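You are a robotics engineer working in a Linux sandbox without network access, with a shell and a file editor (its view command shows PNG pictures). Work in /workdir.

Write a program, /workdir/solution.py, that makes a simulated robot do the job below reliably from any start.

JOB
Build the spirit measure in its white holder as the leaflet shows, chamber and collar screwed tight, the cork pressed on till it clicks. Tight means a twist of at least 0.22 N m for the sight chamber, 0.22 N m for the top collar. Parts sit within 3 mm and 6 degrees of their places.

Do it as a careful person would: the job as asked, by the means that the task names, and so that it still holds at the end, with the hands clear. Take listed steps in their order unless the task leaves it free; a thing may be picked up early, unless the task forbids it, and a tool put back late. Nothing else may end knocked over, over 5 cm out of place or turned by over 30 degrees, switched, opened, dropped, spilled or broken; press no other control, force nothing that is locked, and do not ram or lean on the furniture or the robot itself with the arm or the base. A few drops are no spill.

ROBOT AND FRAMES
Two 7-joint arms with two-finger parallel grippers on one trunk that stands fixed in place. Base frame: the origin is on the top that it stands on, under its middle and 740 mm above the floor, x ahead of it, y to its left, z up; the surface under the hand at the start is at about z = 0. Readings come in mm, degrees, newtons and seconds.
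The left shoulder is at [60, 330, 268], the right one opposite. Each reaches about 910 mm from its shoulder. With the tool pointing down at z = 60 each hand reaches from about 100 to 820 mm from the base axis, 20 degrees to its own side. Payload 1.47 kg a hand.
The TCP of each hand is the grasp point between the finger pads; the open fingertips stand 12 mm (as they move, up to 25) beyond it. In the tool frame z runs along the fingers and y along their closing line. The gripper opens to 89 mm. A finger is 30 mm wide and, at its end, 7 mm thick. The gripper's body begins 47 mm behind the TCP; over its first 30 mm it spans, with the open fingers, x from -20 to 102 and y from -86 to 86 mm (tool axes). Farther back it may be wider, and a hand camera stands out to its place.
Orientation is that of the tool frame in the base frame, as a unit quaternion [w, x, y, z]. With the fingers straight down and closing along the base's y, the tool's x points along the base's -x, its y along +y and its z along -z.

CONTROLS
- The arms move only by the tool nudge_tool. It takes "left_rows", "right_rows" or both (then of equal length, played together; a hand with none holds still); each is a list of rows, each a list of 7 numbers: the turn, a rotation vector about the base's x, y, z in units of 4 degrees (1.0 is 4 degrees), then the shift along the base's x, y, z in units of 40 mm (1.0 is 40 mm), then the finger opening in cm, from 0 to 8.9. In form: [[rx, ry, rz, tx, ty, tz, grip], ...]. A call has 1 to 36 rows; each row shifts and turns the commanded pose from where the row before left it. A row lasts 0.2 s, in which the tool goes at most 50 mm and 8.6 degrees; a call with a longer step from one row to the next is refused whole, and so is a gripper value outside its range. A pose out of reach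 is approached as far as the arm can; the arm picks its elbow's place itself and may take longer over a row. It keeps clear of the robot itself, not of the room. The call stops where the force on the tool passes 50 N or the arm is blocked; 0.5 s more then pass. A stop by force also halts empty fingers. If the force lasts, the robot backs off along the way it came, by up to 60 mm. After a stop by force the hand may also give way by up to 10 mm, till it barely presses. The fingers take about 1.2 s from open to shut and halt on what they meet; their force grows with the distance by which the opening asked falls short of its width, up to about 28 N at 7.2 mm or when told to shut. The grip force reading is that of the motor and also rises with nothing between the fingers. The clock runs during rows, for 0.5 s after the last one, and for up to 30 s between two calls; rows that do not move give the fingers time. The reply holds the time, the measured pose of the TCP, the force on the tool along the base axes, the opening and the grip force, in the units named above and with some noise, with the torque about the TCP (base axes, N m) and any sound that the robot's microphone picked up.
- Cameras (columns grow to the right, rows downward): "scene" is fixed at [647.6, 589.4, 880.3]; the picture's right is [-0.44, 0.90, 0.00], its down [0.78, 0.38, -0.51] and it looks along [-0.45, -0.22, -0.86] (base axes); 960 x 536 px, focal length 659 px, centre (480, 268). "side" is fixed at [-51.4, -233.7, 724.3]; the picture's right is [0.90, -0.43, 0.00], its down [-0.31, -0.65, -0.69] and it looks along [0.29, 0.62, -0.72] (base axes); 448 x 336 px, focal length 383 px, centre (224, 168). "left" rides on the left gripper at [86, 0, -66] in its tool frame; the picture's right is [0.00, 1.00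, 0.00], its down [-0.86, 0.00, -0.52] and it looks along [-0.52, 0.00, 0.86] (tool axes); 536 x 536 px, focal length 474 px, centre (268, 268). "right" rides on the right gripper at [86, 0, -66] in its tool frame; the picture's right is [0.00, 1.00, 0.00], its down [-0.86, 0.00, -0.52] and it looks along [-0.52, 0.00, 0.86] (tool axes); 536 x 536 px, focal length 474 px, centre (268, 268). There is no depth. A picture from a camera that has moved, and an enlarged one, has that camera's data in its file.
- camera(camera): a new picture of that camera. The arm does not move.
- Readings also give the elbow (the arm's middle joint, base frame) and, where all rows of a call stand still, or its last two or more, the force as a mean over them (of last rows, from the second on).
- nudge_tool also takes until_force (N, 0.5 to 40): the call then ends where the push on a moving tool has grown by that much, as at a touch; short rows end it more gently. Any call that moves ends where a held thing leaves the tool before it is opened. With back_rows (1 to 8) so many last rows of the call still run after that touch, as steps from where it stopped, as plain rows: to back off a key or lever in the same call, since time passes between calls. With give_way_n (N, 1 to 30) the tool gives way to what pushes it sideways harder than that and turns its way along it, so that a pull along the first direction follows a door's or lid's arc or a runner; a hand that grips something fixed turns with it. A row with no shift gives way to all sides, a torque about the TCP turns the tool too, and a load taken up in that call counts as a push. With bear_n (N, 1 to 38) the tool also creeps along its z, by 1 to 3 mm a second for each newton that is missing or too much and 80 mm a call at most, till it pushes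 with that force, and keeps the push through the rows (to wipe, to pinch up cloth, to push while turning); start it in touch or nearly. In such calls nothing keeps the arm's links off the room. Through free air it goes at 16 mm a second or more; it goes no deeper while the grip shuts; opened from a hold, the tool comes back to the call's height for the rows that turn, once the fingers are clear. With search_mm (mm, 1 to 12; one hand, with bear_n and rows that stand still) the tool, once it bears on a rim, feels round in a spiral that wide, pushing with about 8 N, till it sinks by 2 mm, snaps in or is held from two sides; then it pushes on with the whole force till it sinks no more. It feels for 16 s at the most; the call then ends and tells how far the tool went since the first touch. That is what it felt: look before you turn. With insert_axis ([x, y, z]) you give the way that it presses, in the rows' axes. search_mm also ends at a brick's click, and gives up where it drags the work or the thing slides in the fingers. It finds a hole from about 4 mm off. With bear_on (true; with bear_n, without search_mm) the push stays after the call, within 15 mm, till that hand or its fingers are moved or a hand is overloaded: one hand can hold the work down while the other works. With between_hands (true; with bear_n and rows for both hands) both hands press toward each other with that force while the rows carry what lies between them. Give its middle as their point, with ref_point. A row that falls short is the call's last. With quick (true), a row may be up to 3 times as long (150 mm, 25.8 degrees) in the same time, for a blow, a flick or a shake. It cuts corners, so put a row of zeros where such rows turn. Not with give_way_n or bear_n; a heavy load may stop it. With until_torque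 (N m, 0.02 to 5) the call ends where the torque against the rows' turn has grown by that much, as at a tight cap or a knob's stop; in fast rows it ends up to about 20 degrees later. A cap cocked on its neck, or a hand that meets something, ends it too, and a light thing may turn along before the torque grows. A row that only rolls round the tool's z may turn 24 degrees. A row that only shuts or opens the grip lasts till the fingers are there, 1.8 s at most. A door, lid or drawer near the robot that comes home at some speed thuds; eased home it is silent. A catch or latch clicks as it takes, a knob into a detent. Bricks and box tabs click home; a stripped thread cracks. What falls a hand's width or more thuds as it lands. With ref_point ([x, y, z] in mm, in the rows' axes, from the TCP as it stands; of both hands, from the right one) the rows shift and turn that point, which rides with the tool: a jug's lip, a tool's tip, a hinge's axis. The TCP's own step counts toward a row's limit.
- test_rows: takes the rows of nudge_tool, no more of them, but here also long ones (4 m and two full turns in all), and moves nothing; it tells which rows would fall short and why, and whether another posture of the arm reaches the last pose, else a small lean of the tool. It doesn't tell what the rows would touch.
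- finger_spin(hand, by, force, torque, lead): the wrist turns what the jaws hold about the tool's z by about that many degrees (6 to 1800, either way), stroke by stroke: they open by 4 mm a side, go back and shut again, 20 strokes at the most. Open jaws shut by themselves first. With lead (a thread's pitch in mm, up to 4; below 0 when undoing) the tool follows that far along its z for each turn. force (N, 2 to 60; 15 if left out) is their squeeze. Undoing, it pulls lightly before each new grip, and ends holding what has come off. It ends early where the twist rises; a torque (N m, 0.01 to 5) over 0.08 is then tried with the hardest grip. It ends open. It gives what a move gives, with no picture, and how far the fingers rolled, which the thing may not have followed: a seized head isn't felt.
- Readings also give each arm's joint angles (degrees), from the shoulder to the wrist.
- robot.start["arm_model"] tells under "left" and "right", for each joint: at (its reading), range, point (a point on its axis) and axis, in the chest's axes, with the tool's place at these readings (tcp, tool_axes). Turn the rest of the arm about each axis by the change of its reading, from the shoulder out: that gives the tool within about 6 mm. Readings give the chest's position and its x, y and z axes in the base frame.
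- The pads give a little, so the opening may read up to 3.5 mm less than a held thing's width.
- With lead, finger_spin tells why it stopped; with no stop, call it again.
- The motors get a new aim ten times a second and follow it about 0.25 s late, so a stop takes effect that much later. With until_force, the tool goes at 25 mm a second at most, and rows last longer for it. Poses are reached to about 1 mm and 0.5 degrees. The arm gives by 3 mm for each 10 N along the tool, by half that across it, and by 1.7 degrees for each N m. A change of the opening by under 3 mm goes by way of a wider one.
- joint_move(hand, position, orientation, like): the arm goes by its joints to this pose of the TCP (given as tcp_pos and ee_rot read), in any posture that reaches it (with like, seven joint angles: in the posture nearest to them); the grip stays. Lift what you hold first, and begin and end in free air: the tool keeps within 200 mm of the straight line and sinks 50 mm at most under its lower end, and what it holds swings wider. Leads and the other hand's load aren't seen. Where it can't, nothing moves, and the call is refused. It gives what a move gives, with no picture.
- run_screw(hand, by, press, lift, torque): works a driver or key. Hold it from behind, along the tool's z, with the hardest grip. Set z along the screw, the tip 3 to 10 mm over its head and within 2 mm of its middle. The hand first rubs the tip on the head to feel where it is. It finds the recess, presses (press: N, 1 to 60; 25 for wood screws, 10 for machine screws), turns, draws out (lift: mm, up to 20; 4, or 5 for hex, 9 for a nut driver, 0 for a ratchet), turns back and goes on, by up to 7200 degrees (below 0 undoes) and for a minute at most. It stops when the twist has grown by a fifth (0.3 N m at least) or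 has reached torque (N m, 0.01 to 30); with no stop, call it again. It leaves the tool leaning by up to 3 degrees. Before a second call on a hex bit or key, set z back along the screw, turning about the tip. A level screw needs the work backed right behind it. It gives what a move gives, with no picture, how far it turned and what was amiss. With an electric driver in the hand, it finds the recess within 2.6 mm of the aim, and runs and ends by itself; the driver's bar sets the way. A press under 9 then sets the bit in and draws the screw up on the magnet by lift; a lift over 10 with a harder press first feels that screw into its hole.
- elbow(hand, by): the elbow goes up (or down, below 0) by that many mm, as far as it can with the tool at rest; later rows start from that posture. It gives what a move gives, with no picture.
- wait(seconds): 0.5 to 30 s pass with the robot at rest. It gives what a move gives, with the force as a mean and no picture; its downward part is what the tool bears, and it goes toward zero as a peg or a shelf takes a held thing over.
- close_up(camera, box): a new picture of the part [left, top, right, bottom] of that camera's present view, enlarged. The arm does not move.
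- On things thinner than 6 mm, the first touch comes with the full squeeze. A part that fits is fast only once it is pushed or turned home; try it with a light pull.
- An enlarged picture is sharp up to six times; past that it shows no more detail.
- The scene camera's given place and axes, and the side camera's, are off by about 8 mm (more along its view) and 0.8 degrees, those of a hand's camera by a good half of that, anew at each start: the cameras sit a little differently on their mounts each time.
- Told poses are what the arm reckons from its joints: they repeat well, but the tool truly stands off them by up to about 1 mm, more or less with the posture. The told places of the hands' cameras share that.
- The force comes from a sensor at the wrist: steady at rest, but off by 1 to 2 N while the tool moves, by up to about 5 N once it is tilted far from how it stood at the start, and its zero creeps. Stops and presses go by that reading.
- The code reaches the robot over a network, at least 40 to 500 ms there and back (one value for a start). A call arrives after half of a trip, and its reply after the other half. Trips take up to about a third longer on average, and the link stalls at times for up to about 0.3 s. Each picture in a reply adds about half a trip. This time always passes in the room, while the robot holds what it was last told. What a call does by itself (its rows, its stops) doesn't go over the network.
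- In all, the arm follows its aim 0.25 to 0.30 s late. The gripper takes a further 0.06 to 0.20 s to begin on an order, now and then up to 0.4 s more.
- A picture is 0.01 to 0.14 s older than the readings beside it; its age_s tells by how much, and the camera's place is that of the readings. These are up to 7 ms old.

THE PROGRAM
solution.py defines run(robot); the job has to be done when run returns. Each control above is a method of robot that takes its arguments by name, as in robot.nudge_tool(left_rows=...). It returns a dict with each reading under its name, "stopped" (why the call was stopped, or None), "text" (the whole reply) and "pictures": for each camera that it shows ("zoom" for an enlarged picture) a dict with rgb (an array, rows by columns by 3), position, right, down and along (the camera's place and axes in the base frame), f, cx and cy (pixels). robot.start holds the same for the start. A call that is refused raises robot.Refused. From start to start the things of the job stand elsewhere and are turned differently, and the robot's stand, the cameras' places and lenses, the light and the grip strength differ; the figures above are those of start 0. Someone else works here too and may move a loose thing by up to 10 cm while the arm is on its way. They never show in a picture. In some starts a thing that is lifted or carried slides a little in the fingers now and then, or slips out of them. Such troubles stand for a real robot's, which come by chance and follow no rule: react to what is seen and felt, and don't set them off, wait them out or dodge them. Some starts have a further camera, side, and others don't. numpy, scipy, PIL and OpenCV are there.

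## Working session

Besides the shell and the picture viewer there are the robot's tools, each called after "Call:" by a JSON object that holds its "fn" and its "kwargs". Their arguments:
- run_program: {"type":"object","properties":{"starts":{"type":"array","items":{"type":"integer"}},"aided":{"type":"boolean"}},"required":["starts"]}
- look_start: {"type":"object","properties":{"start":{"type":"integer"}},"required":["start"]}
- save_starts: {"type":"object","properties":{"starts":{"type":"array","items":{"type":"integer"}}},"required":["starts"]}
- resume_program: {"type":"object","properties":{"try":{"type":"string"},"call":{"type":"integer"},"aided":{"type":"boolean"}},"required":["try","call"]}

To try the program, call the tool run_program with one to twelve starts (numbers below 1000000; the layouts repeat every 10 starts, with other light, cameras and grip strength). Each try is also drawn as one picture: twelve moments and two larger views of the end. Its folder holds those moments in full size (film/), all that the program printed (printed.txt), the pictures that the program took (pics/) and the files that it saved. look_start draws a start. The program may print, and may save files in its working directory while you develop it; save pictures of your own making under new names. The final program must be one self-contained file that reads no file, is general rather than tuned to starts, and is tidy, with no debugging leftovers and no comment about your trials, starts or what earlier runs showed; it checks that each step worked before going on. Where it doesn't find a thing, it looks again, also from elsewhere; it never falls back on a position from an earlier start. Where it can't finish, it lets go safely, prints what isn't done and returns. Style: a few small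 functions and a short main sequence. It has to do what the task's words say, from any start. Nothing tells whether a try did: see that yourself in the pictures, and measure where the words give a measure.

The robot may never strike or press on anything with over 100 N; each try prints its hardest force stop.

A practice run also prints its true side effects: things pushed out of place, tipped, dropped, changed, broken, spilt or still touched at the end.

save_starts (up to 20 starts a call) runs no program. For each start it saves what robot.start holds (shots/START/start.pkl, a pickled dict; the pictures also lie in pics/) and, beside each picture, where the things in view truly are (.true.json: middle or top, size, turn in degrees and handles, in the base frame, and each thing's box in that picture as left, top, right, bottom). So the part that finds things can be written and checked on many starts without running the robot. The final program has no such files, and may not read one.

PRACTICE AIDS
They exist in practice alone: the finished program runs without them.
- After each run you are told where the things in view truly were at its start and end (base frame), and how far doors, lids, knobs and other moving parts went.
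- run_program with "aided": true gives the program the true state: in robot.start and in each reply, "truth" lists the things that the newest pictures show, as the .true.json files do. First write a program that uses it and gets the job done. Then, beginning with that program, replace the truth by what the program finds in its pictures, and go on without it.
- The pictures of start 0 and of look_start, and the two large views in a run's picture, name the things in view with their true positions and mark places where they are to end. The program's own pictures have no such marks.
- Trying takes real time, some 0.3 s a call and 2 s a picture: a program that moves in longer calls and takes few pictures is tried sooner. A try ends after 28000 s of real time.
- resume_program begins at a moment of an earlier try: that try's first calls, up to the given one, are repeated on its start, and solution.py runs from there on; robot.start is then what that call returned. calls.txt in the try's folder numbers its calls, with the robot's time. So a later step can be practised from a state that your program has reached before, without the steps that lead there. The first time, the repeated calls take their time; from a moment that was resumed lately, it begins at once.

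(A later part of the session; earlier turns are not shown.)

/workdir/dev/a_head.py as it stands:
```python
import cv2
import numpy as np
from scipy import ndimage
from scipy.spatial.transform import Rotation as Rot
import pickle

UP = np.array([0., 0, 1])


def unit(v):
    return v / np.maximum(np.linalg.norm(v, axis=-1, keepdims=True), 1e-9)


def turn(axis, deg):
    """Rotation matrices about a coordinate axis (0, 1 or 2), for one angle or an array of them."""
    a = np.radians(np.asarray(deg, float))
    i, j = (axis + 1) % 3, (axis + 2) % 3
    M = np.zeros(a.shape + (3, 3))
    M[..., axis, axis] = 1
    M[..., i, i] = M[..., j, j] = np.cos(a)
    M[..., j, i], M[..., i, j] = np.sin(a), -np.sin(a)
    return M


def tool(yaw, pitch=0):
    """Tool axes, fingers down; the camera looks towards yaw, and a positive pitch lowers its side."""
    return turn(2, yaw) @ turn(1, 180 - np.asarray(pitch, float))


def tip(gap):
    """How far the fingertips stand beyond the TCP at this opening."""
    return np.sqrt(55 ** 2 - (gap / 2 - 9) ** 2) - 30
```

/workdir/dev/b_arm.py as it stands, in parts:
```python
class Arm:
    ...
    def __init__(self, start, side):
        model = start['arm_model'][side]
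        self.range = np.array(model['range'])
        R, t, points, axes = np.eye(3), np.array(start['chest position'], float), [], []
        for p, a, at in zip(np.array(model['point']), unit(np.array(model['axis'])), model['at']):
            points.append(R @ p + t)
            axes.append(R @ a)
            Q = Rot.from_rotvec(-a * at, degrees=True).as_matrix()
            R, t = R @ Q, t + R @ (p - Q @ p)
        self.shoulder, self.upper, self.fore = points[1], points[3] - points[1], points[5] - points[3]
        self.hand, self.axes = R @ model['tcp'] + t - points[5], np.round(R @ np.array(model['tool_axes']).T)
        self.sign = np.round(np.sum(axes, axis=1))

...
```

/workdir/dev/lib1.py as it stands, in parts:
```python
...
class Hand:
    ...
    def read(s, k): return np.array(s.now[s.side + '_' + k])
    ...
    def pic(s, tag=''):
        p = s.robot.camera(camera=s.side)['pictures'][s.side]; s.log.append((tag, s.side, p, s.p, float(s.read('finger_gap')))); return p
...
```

View /workdir/pics/m1.png

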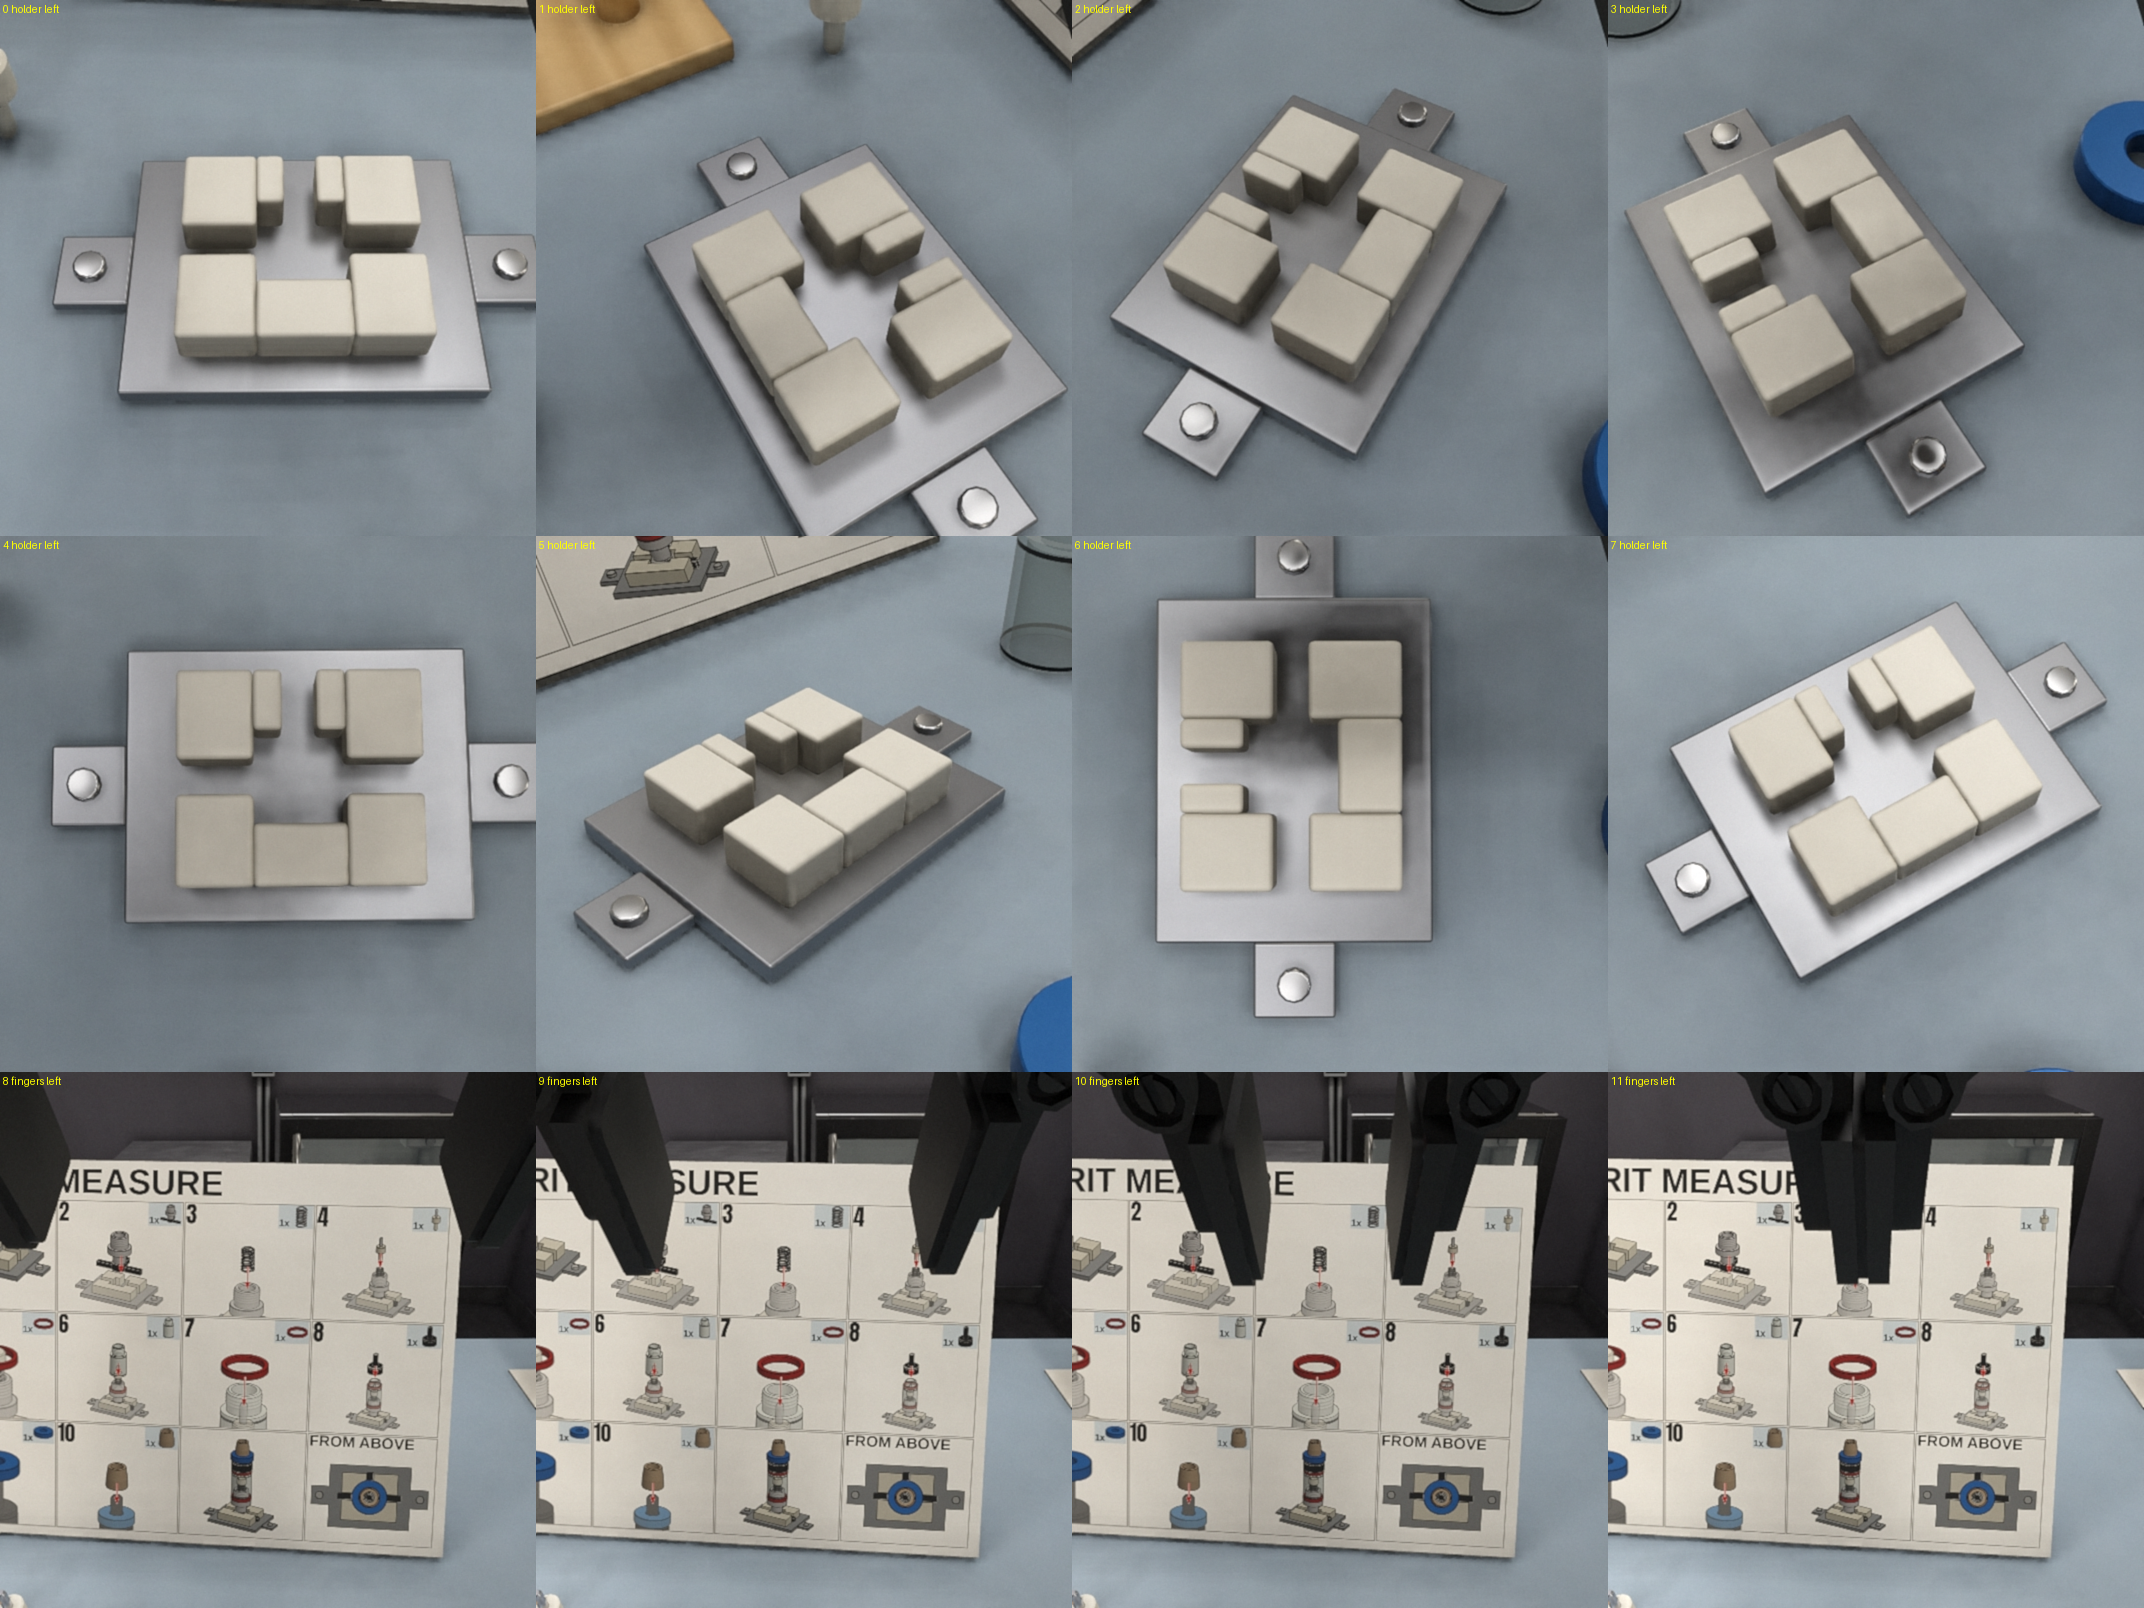

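View /workdir/pics/m2.png

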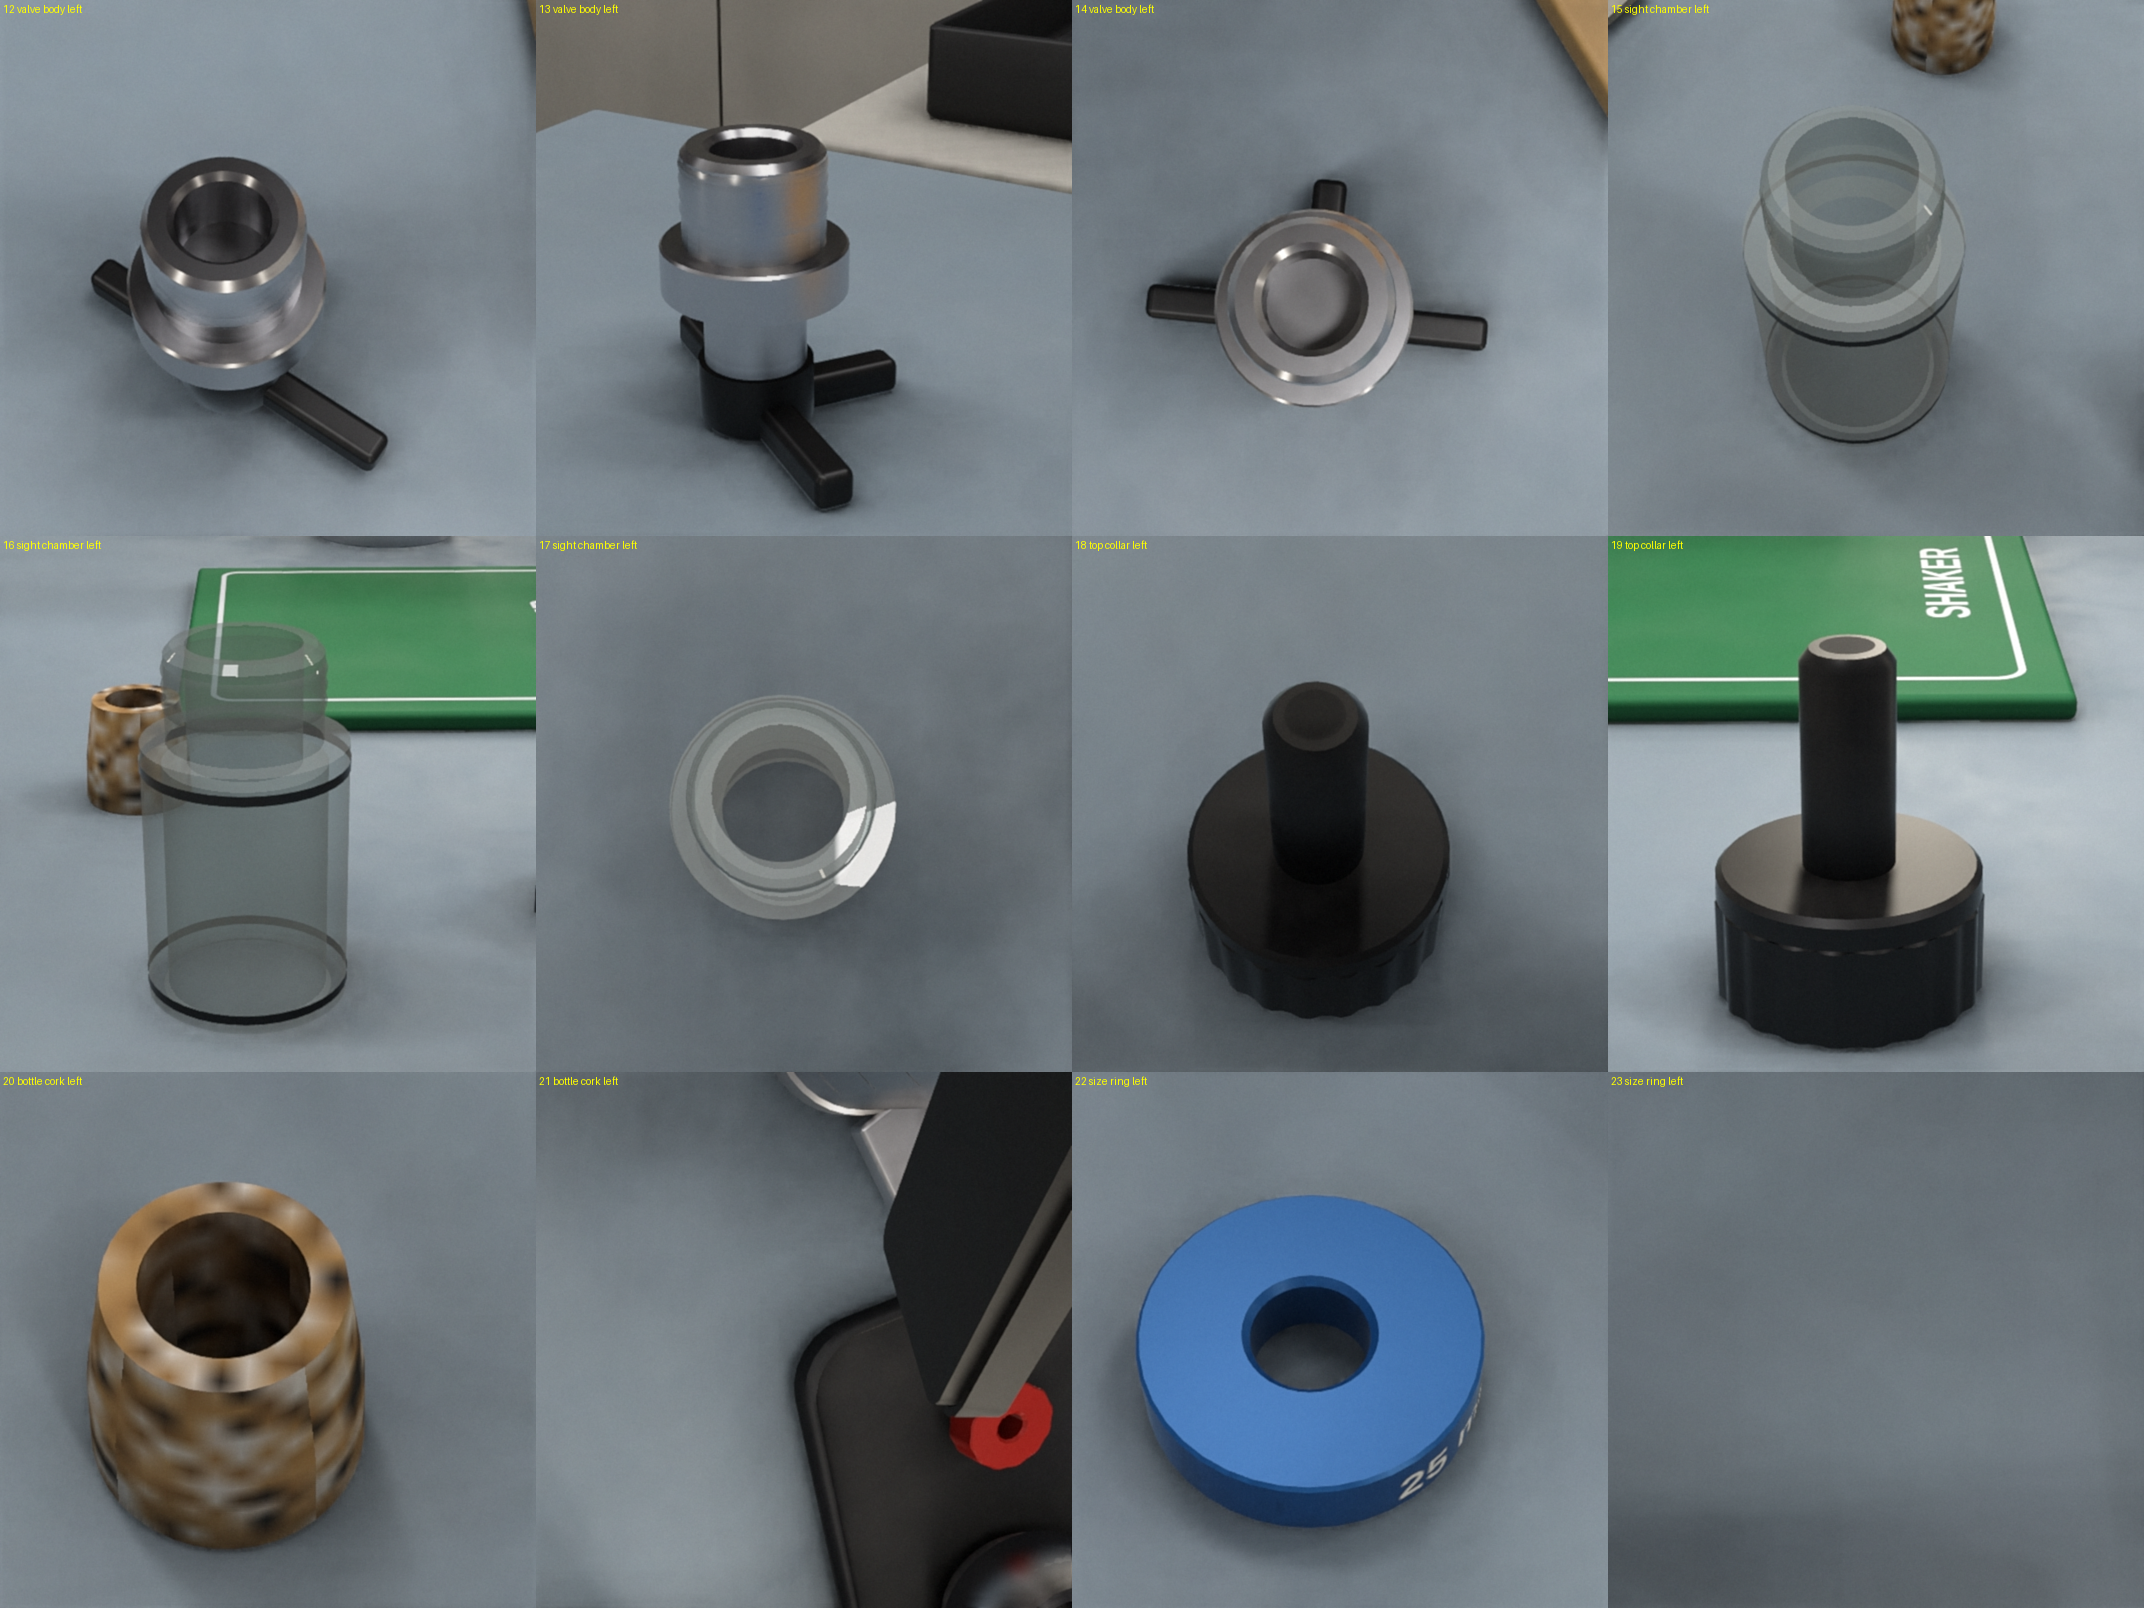

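View /workdir/pics/m3.png

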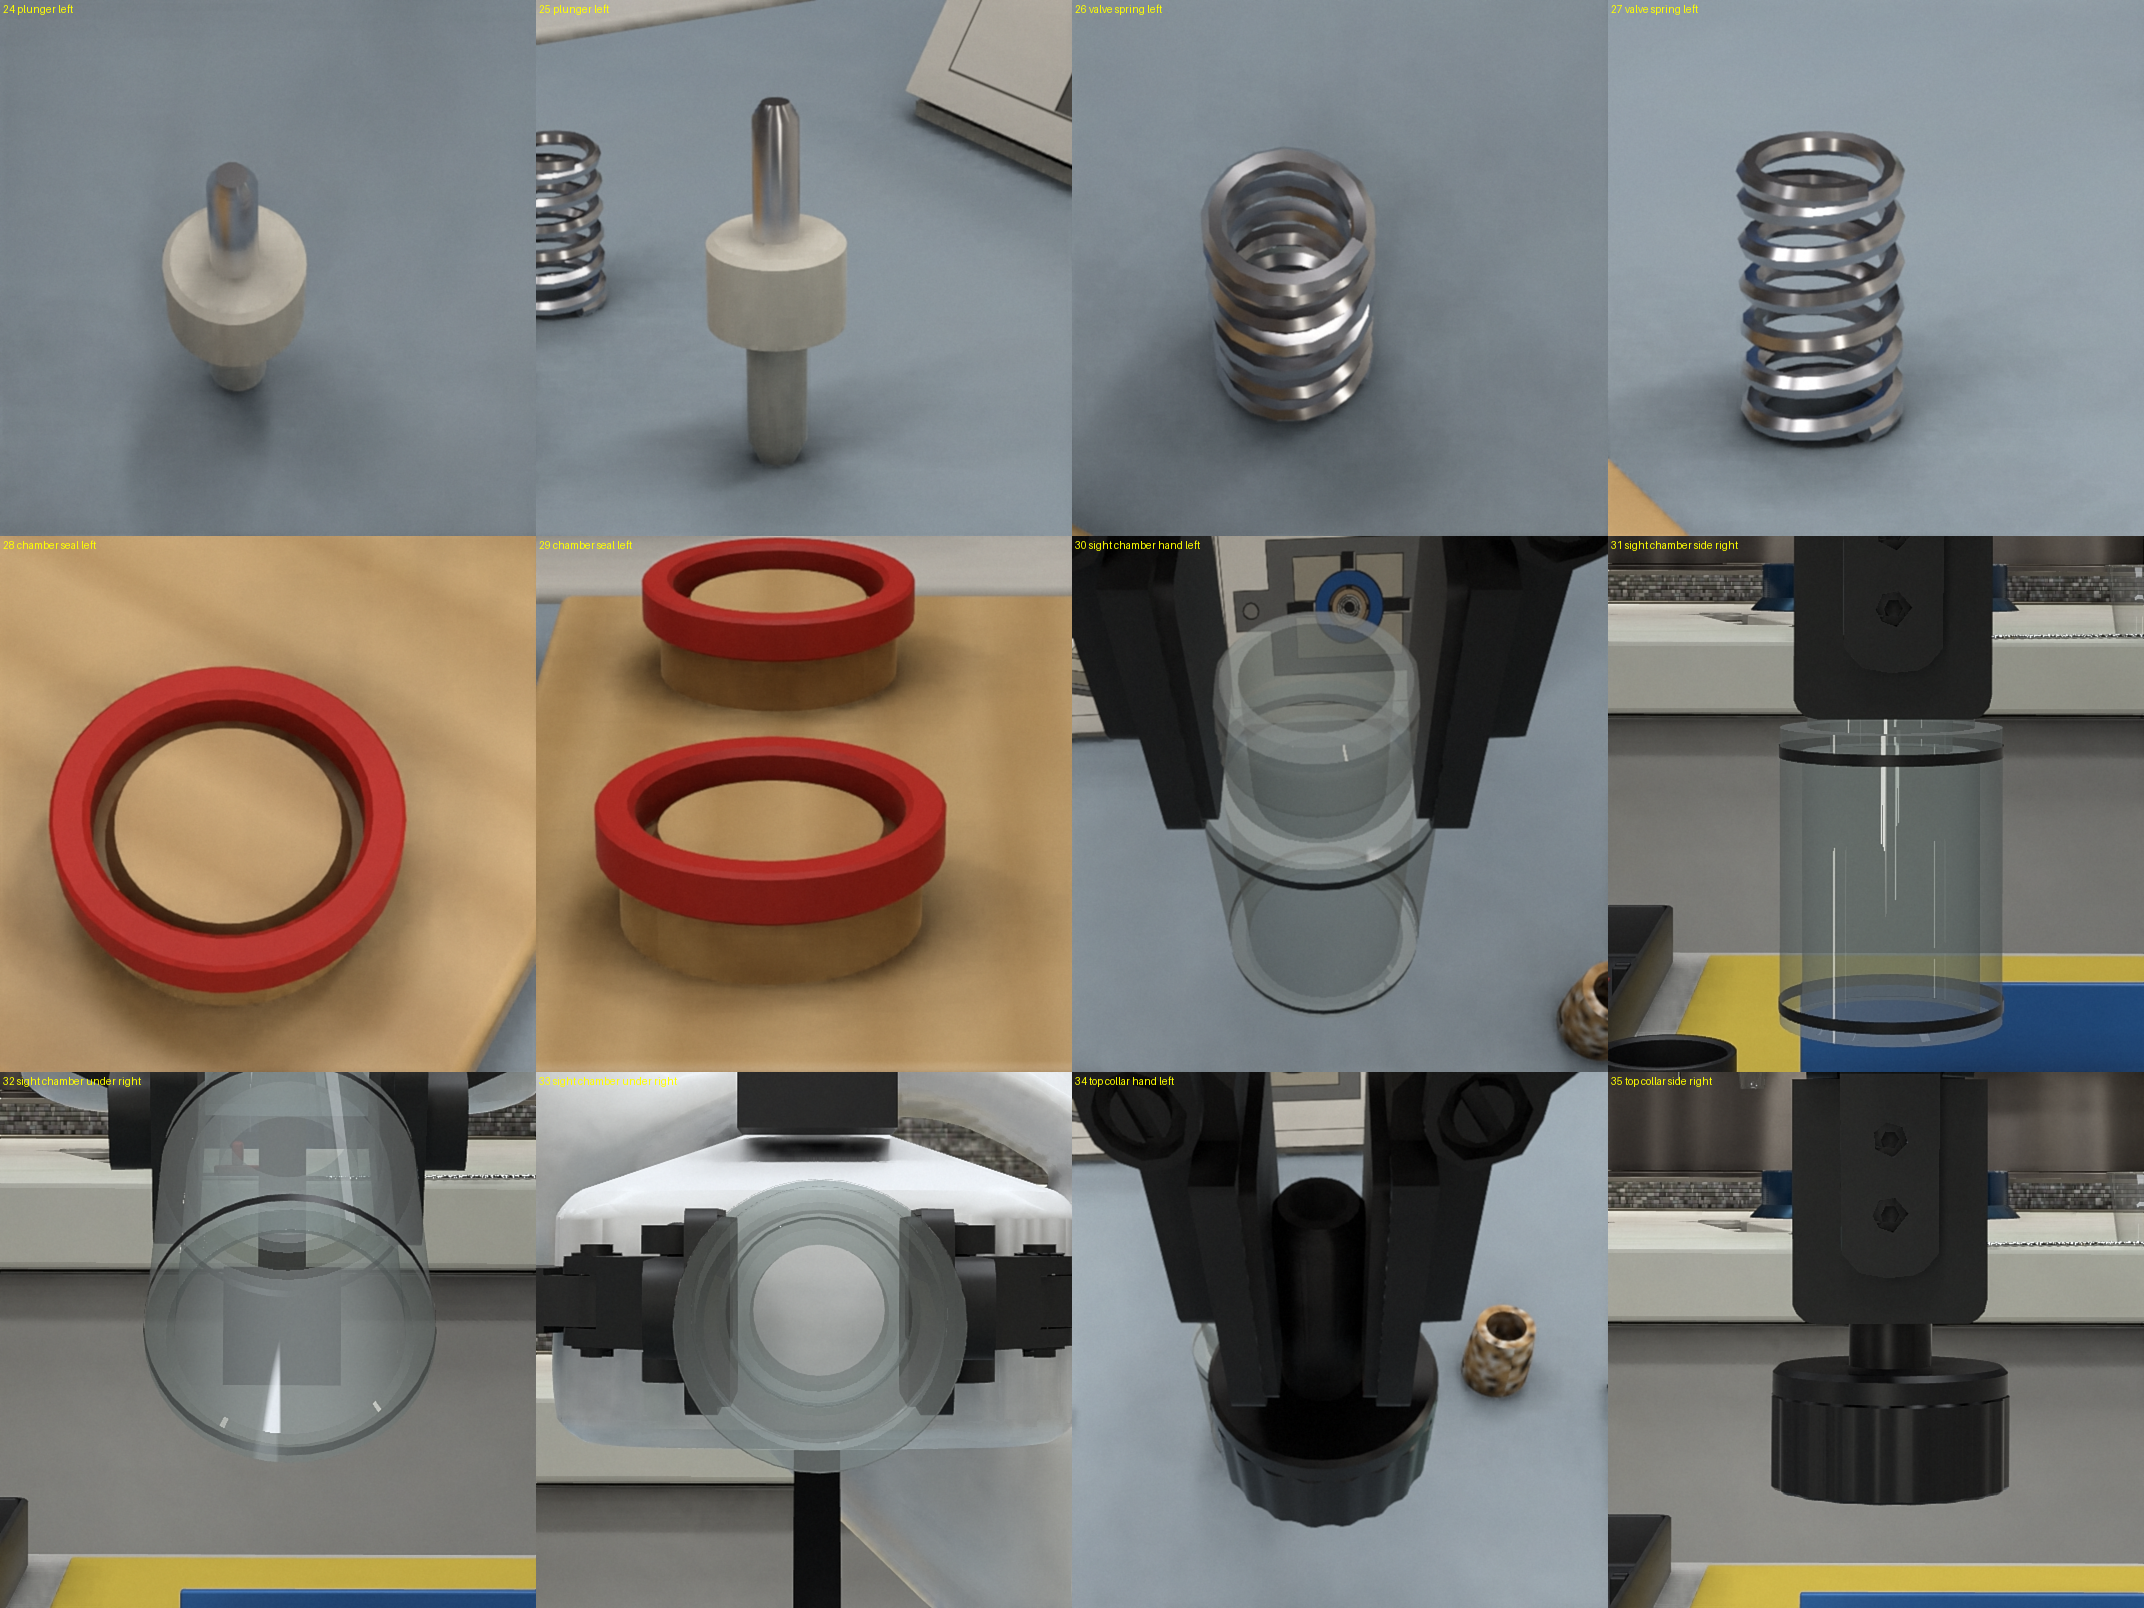

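View /workdir/pics/m4.png

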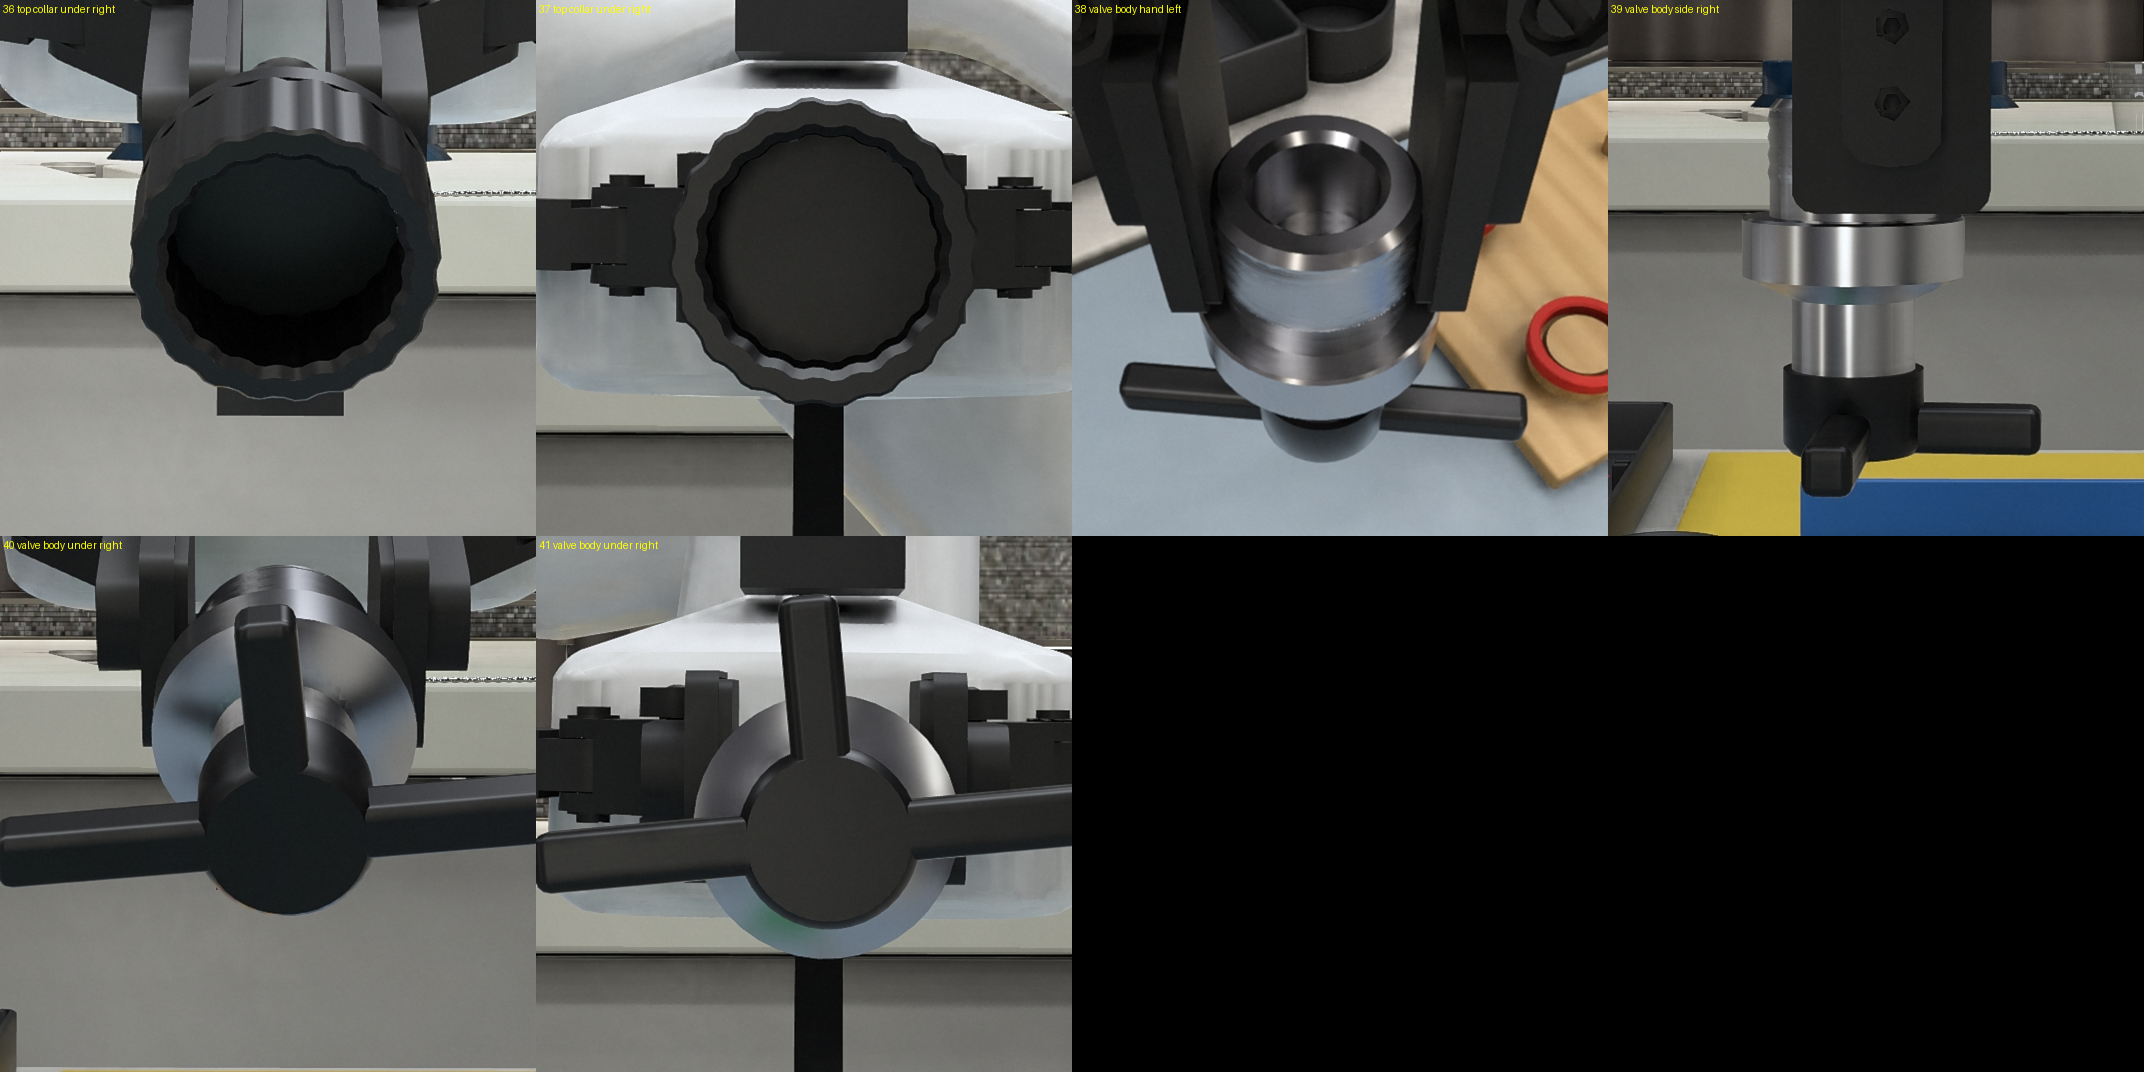

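```bash
cd /workdir; mkdir -p an; cat > an/core0.py <<'EOF'
import cv2, numpy as np, pickle
from scipy import ndimage
from scipy.spatial.transform import Rotation as Rot
exec(open('/workdir/dev/a_head.py').read())
class Shape:
    def __init__(s, outline=(), boxes=(), lines=(), clear=False):
        s.outline=np.reshape(np.array(outline,float),(-1,2)); s.boxes=np.reshape(np.array(boxes,float),(-1,2,3)); s.lines=np.reshape(np.array(lines,float),(-1,2)); s.clear=clear
        m=np.zeros((400,160),np.uint8)
        if len(s.outline):
            cv2.fillPoly(m,[np.round((s.outline+[0,2])*4).astype(np.int32)],1); m=cv2.erode(m,np.ones((3,3)))
        s.mask=m
    def inside(s,P):
        r=np.minimum(np.hypot(P[...,0],P[...,1])*4+.5,159).astype(int); z=np.clip((P[...,2]+2)*4+.5,0,399).astype(int)
        hit=(s.mask[z,r]>0)&(not s.clear)
        for lo,hi in s.boxes: hit|=np.all((P>lo+.2)&(P<hi-.2),-1)
        return hit
    def edges(s,eye,n=48,m=10):
        P=[];T=[]
        a=(np.arange(n)+.5)*2*np.pi/n; c=np.stack([np.cos(a),np.sin(a),0*a],1); t=np.cross(UP,c)
        for r,z in np.vstack([s.outline,s.lines]):
            if r>0: P.append(c*r+z*UP); T.append(t)
        f=((np.arange(m)+.5)/m)[:,None]
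        for (r,z),(r2,z2) in zip(s.outline[:-1],s.outline[1:]):
            if z2-z>2.5 and r>0:
                k=(r+(r2-r)/(z2-z)*(eye[2]-z))/np.hypot(*eye[:2])
                for sg in (1,-1):
                    b=np.arctan2(eye[1],eye[0])+sg*np.arccos(np.clip(k,-1,1)); u=np.array([np.cos(b),np.sin(b),0])
                    A,B=u*r+z*UP,u*r2+z2*UP; P.append(A+f*(B-A)); T.append(np.tile(unit(B-A),(m,1)))
        for box in s.boxes:
            for ax in range(3):
                for i in (0,1):
                    for j in (0,1):
                        A=box[0].copy(); A[(ax+1)%3]=box[i,(ax+1)%3]; A[(ax+2)%3]=box[j,(ax+2)%3]; B=A.copy(); B[ax]=box[1,ax]
                        P.append(A+(.1+.8*f)*(B-A)); T.append(np.tile(np.eye(3)[ax],(m,1)))
        return np.vstack(P),np.vstack(T)
CAM_R=np.array([[0,1,0],[-.85665,0,-.5159],[-.5159,0,.85665]]).T
class View:
    def __init__(s,pic,sig=1.2):
        s.rgb=pic['rgb']; s.R=np.array([pic['right'],pic['down'],pic['along']]).T; s.R=Rot.from_matrix(s.R).as_matrix(); s.p=np.array(pic['position'],float); s.f=pic['f']; s.c=np.array([pic['cx'],pic['cy']])
        g=cv2.GaussianBlur(np.log(s.rgb.astype(np.float32)+25),(0,0),sig)
        s.gx=cv2.Sobel(g,-1,1,0,scale=1/8); s.gy=cv2.Sobel(g,-1,0,1,scale=1/8)
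    def pose(s,m): return s.R@Rot.from_rotvec(m[3:6],degrees=True).as_matrix(), s.p+s.R@m[:3]
    def project(s,P,m):
        R,p=s.pose(m); v=(P-p)@R; return v[...,:2]/v[...,2:]*s.f*(1+(m[6]/100 if len(m)>6 else 0))+s.c-.5
    def look(s,img,U): return cv2.remap(img,U[...,0].astype(np.float32),U[...,1].astype(np.float32),cv2.INTER_LINEAR)
def visible(P,eye,scene):
    d=unit(eye-P); Q=P[:,None]+d[:,None]*np.r_[np.arange(.4,8,.4),np.arange(8,90,1.)][:,None]
    ok=np.ones(len(P),bool)
    for sh,R,t in scene: ok&=~sh.inside((Q-t)@R).any(1)
    return ok
def fit(build,x0,prior,sigmas=(8,5,3,2,1.5,1.2,1.2),draw=None,W=24,verbose=True):
    """build(x)-> list of (view, mount, [(shape,R,t)...], [occluders])"""
    x=np.array(x0,float); prior=np.array(prior,float)
    def pts(x):
        out=[]
        for v,m,scene,occ in build(x):
            eye=v.pose(m)[1]; PT=[sh.edges((eye-t)@R) for sh,R,t in scene]
            P=np.vstack([p@R.T+t for (p,_),(_,R,t) in zip(PT,scene)]); T=np.vstack([q@R.T for (_,q),(_,R,t) in zip(PT,scene)])
            out.append((v,m,P,T,eye,scene+occ))
        return out
    for sg in sigmas:
        base=pts(x); U=[];N=[];S=[];K=[]
        o=np.arange(-W,W+.1,.5)
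        for v,m,P,T,eye,scene in base:
            u=v.project(P,m); t=v.project(P+T*.1,m)-u; ln=np.linalg.norm(t,axis=1)/np.median(np.linalg.norm(t,axis=1)); t=unit(t); n=t[:,::-1]*[1,-1]
            k=visible(P,eye,scene)&np.all((u>3)&(u<532),1)&(ln>.2); K.append(k); u,n,t=u[k],n[k],t[k]
            L=u[:,None]+o[:,None]*n[:,None]; gx,gy=v.look(v.gx,L),v.look(v.gy,L)
            gn=((gx*n[:,None,:1]+gy*n[:,None,1:])**2).sum(2); gt=((gx*t[:,None,:1]+gy*t[:,None,1:])**2).sum(2)
            e=np.maximum(gn-2*gt,0); pk=e==ndimage.maximum_filter1d(e,5,axis=1)
            S.append(pk*e/(e+.012**2)*(e/(ndimage.maximum_filter1d(e,17,axis=1)+1e-9))**.5); U.append(u); N.append(n)
        cnt=[len(u) for u in U]; Us,Ns=U,N; U,N,S=np.vstack(U),np.vstack(N),np.vstack(S)
        J=[]
        for i in range(len(x)):
            if prior[i]==0: J.append(np.zeros(len(U))); continue
            d=np.zeros(len(x)); d[i]=.02
            J.append(np.sum((np.vstack([v.project(P[k],m) for (v,m,P,*_),k in zip(pts(x+d),K)])-U)*N,1)/.02)
        J=np.array(J).T; d=np.zeros(len(x)); pw=1/np.maximum(prior,1e-6)**2
        for it in range(12):
            w=S*np.exp(-.5*((o-(J@d)[:,None])/sg)**2); tot=w.sum(1); y=(w*o).sum(1)/(tot+1e-9); ww=tot/(tot+.15)
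            H=J.T@(J*ww[:,None])/9+np.diag(pw)
            d=np.linalg.solve(H,J.T@(ww*y)/9+pw*(x0-x))
        x=x+d
    res=y-J@d
    if verbose: print('match %.2f rms %.2f'%(ww.mean(),np.sqrt((ww*res**2).sum()/ww.sum())))
    if draw:
        ims=[];i=0
        for (v,*_),u,c in zip(base,Us,cnt):
            im=(255*(v.rgb/255.)**.7).astype(np.uint8).copy()
            for q,w_ in zip(u,ww[i:i+c]): cv2.circle(im,tuple(np.round(q*16).astype(int)),14,(0,255,0) if w_>.5 else (255,0,255),-1,cv2.LINE_AA,4)
            i+=c; ims.append(im[::-1,::-1])
        cols=min(4,len(ims))
        while len(ims)%cols: ims.append(ims[0]*0)
        cv2.imwrite(draw,np.vstack([np.hstack(ims[i:i+cols]) for i in range(0,len(ims),cols)])[...,::-1])
    return x,np.sqrt(np.diag(np.linalg.inv(H)))
def back(v,uv,z,m=np.zeros(6)):
    R,p=v.pose(m); d=R@np.r_[(np.array(uv)+.5-v.c)/v.f,1]; return p+d*(z-p[2])/d[2]
EOF
cat > an/h1.py <<'EOF'
exec(open('/workdir/an/core0.py').read())
np.set_printoptions(precision=2,suppress=True,linewidth=200)
L=pickle.load(open('runs/007_start1/log.pkl','rb')); V=[View(l[2]) for l in L]
print({k:(v if k!='rgb' else 0) for k,v in L[0][2].items()})
v=V[4]
for n,uv,z in (('plate',(128,116),6),('plate',(463,113),6),('plate',(473,381),6),('plate',(126,385),6),('lug',(53,211),3),('lug',(53,289),3),('bolt',(84,249),6),('b1',(177,135),20),('b1',(253,229),20),('b2',(281,201),20),('b3',(315,135),20),('b4',(423,226),20),('b5',(177,260),20),('b5',(254,350),20),('b6',(349,289),20),('b7',(427,348),20)):
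    print(n,back(v,(535-uv[0],535-(uv[1])),z))
EOF
python an/h1.py
```

```text
{'position': array([191.9, 462.3, 185.9]), 'right': array([0., 1., 0.]), 'down': array([ 0.86, -0.  ,  0.52]), 'along': array([ 0.52,  0.  , -0.86]), 'f': 713.6, 'cx': 268.0, 'cy': 268.0, 'age_s': 0.027, 'rgb': 0}
plate [341.63 503.93   6.  ]
plate [342.01 404.22   6.  ]
plate [263.07 403.87   6.  ]
plate [262.35 503.37   6.  ]
lug [313.6  526.41   3.  ]
lug [290.3  525.83   3.  ]
bolt [301.75 516.23   6.  ]
b1 [331.83 487.68  20.  ]
b1 [305.24 466.57  20.  ]
b2 [313.02 458.82  20.  ]
b3 [331.63 449.23  20.  ]
b4 [305.85 419.84  20.  ]
b5 [296.76 487.41  20.  ]
b5 [272.16 466.4   20.  ]
b6 [288.58 440.45  20.  ]
b7 [272.5  419.64  20.  ]
```

```bash
cd /workdir; cat > an/h2.py <<'EOF'
exec(open('/workdir/an/core0.py').read())
np.set_printoptions(precision=2,suppress=True,linewidth=200)
L=pickle.load(open('runs/007_start1/log.pkl','rb')); V=[View(l[2]) for l in L[:8]]
def holder(px,py,pz,bx,by,bz,sl,po,sl2,po2,lx,ly,lz):
    B=[[(-px,-py,0),(px,py,pz)],[(-bx,-po,pz),(-po2,po,bz)]]
    for s in (1,-1):
        for b in ([(sl,po,pz),(bx,by,bz)],[(-bx,po,pz),(-sl,by,bz)],[(po2,sl2,pz),(bx,po,bz)],[(-lx,py,0),(lx,ly,lz)]):
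            b=np.array(b)*[1,s,1]; B.append([b.min(0),b.max(0)])
    return Shape(boxes=B)
d0=[40,50,6,30,34,20,4.5,13,4.5,13,11.5,72,3]
def build(x): return [(v,x[:7],[(holder(*x[11:]),turn(2,x[10]),x[7:10])],[]) for v in V]
x0=np.r_[0,0,0,0,0,0,0,302,454,0,0,d0]
x,e=fit(build,x0,[5,5,5,.5,.5,.5,0,10,10,0,2]+[0]*13,sigmas=(20,14,10,8,5),W=40)
print(x)
x,e=fit(build,x,[5,5,5,.5,.5,.5,1,10,10,0,2]+[2]*13,draw='pics/a.png')
print(x);print(e)
x,e=fit(build,x,[5,5,5,.5,.5,.5,1,10,10,0,2]+[2]*13,draw='pics/a.png')
print(x);print(e)
EOF
time python an/h2.py
```

```text
match 0.87 rms 1.63
[ -1.91   2.23   1.18  -0.26  -0.45   0.39   0.   305.03 449.93   0.    -0.24  40.    50.     6.    30.    34.    20.     4.5   13.     4.5   13.    11.5   72.     3.  ]
match 0.74 rms 0.88
[ -2.08   1.79   2.44  -0.3   -0.36   0.4   -0.27 305.13 450.08   0.    -0.28  39.53  49.46   6.13  29.83  33.83  18.88   5.12  13.01   5.06  13.17  11.45  71.71   3.22]
[0.11 0.13 0.74 0.03 0.03 0.15 0.54 0.08 0.1  0.   0.15 0.28 0.33 0.13 0.2  0.23 0.1  0.05 0.09 0.06 0.1  0.09 0.47 0.15]
match 0.74 rms 0.88
[ -2.09   1.77   2.56  -0.3   -0.36   0.38  -0.28 305.13 450.09   0.    -0.26  39.52  49.44   6.14  29.82  33.82  18.87   5.11  13.01   5.06  13.16  11.45  71.68   3.23]
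[0.11 0.13 0.74 0.03 0.03 0.15 0.54 0.08 0.1  0.   0.15 0.28 0.33 0.13 0.2  0.23 0.1  0.05 0.09 0.06 0.1  0.09 0.47 0.15]
real	0m16.640s
user	0m17.338s
sys	0m0.425s
```

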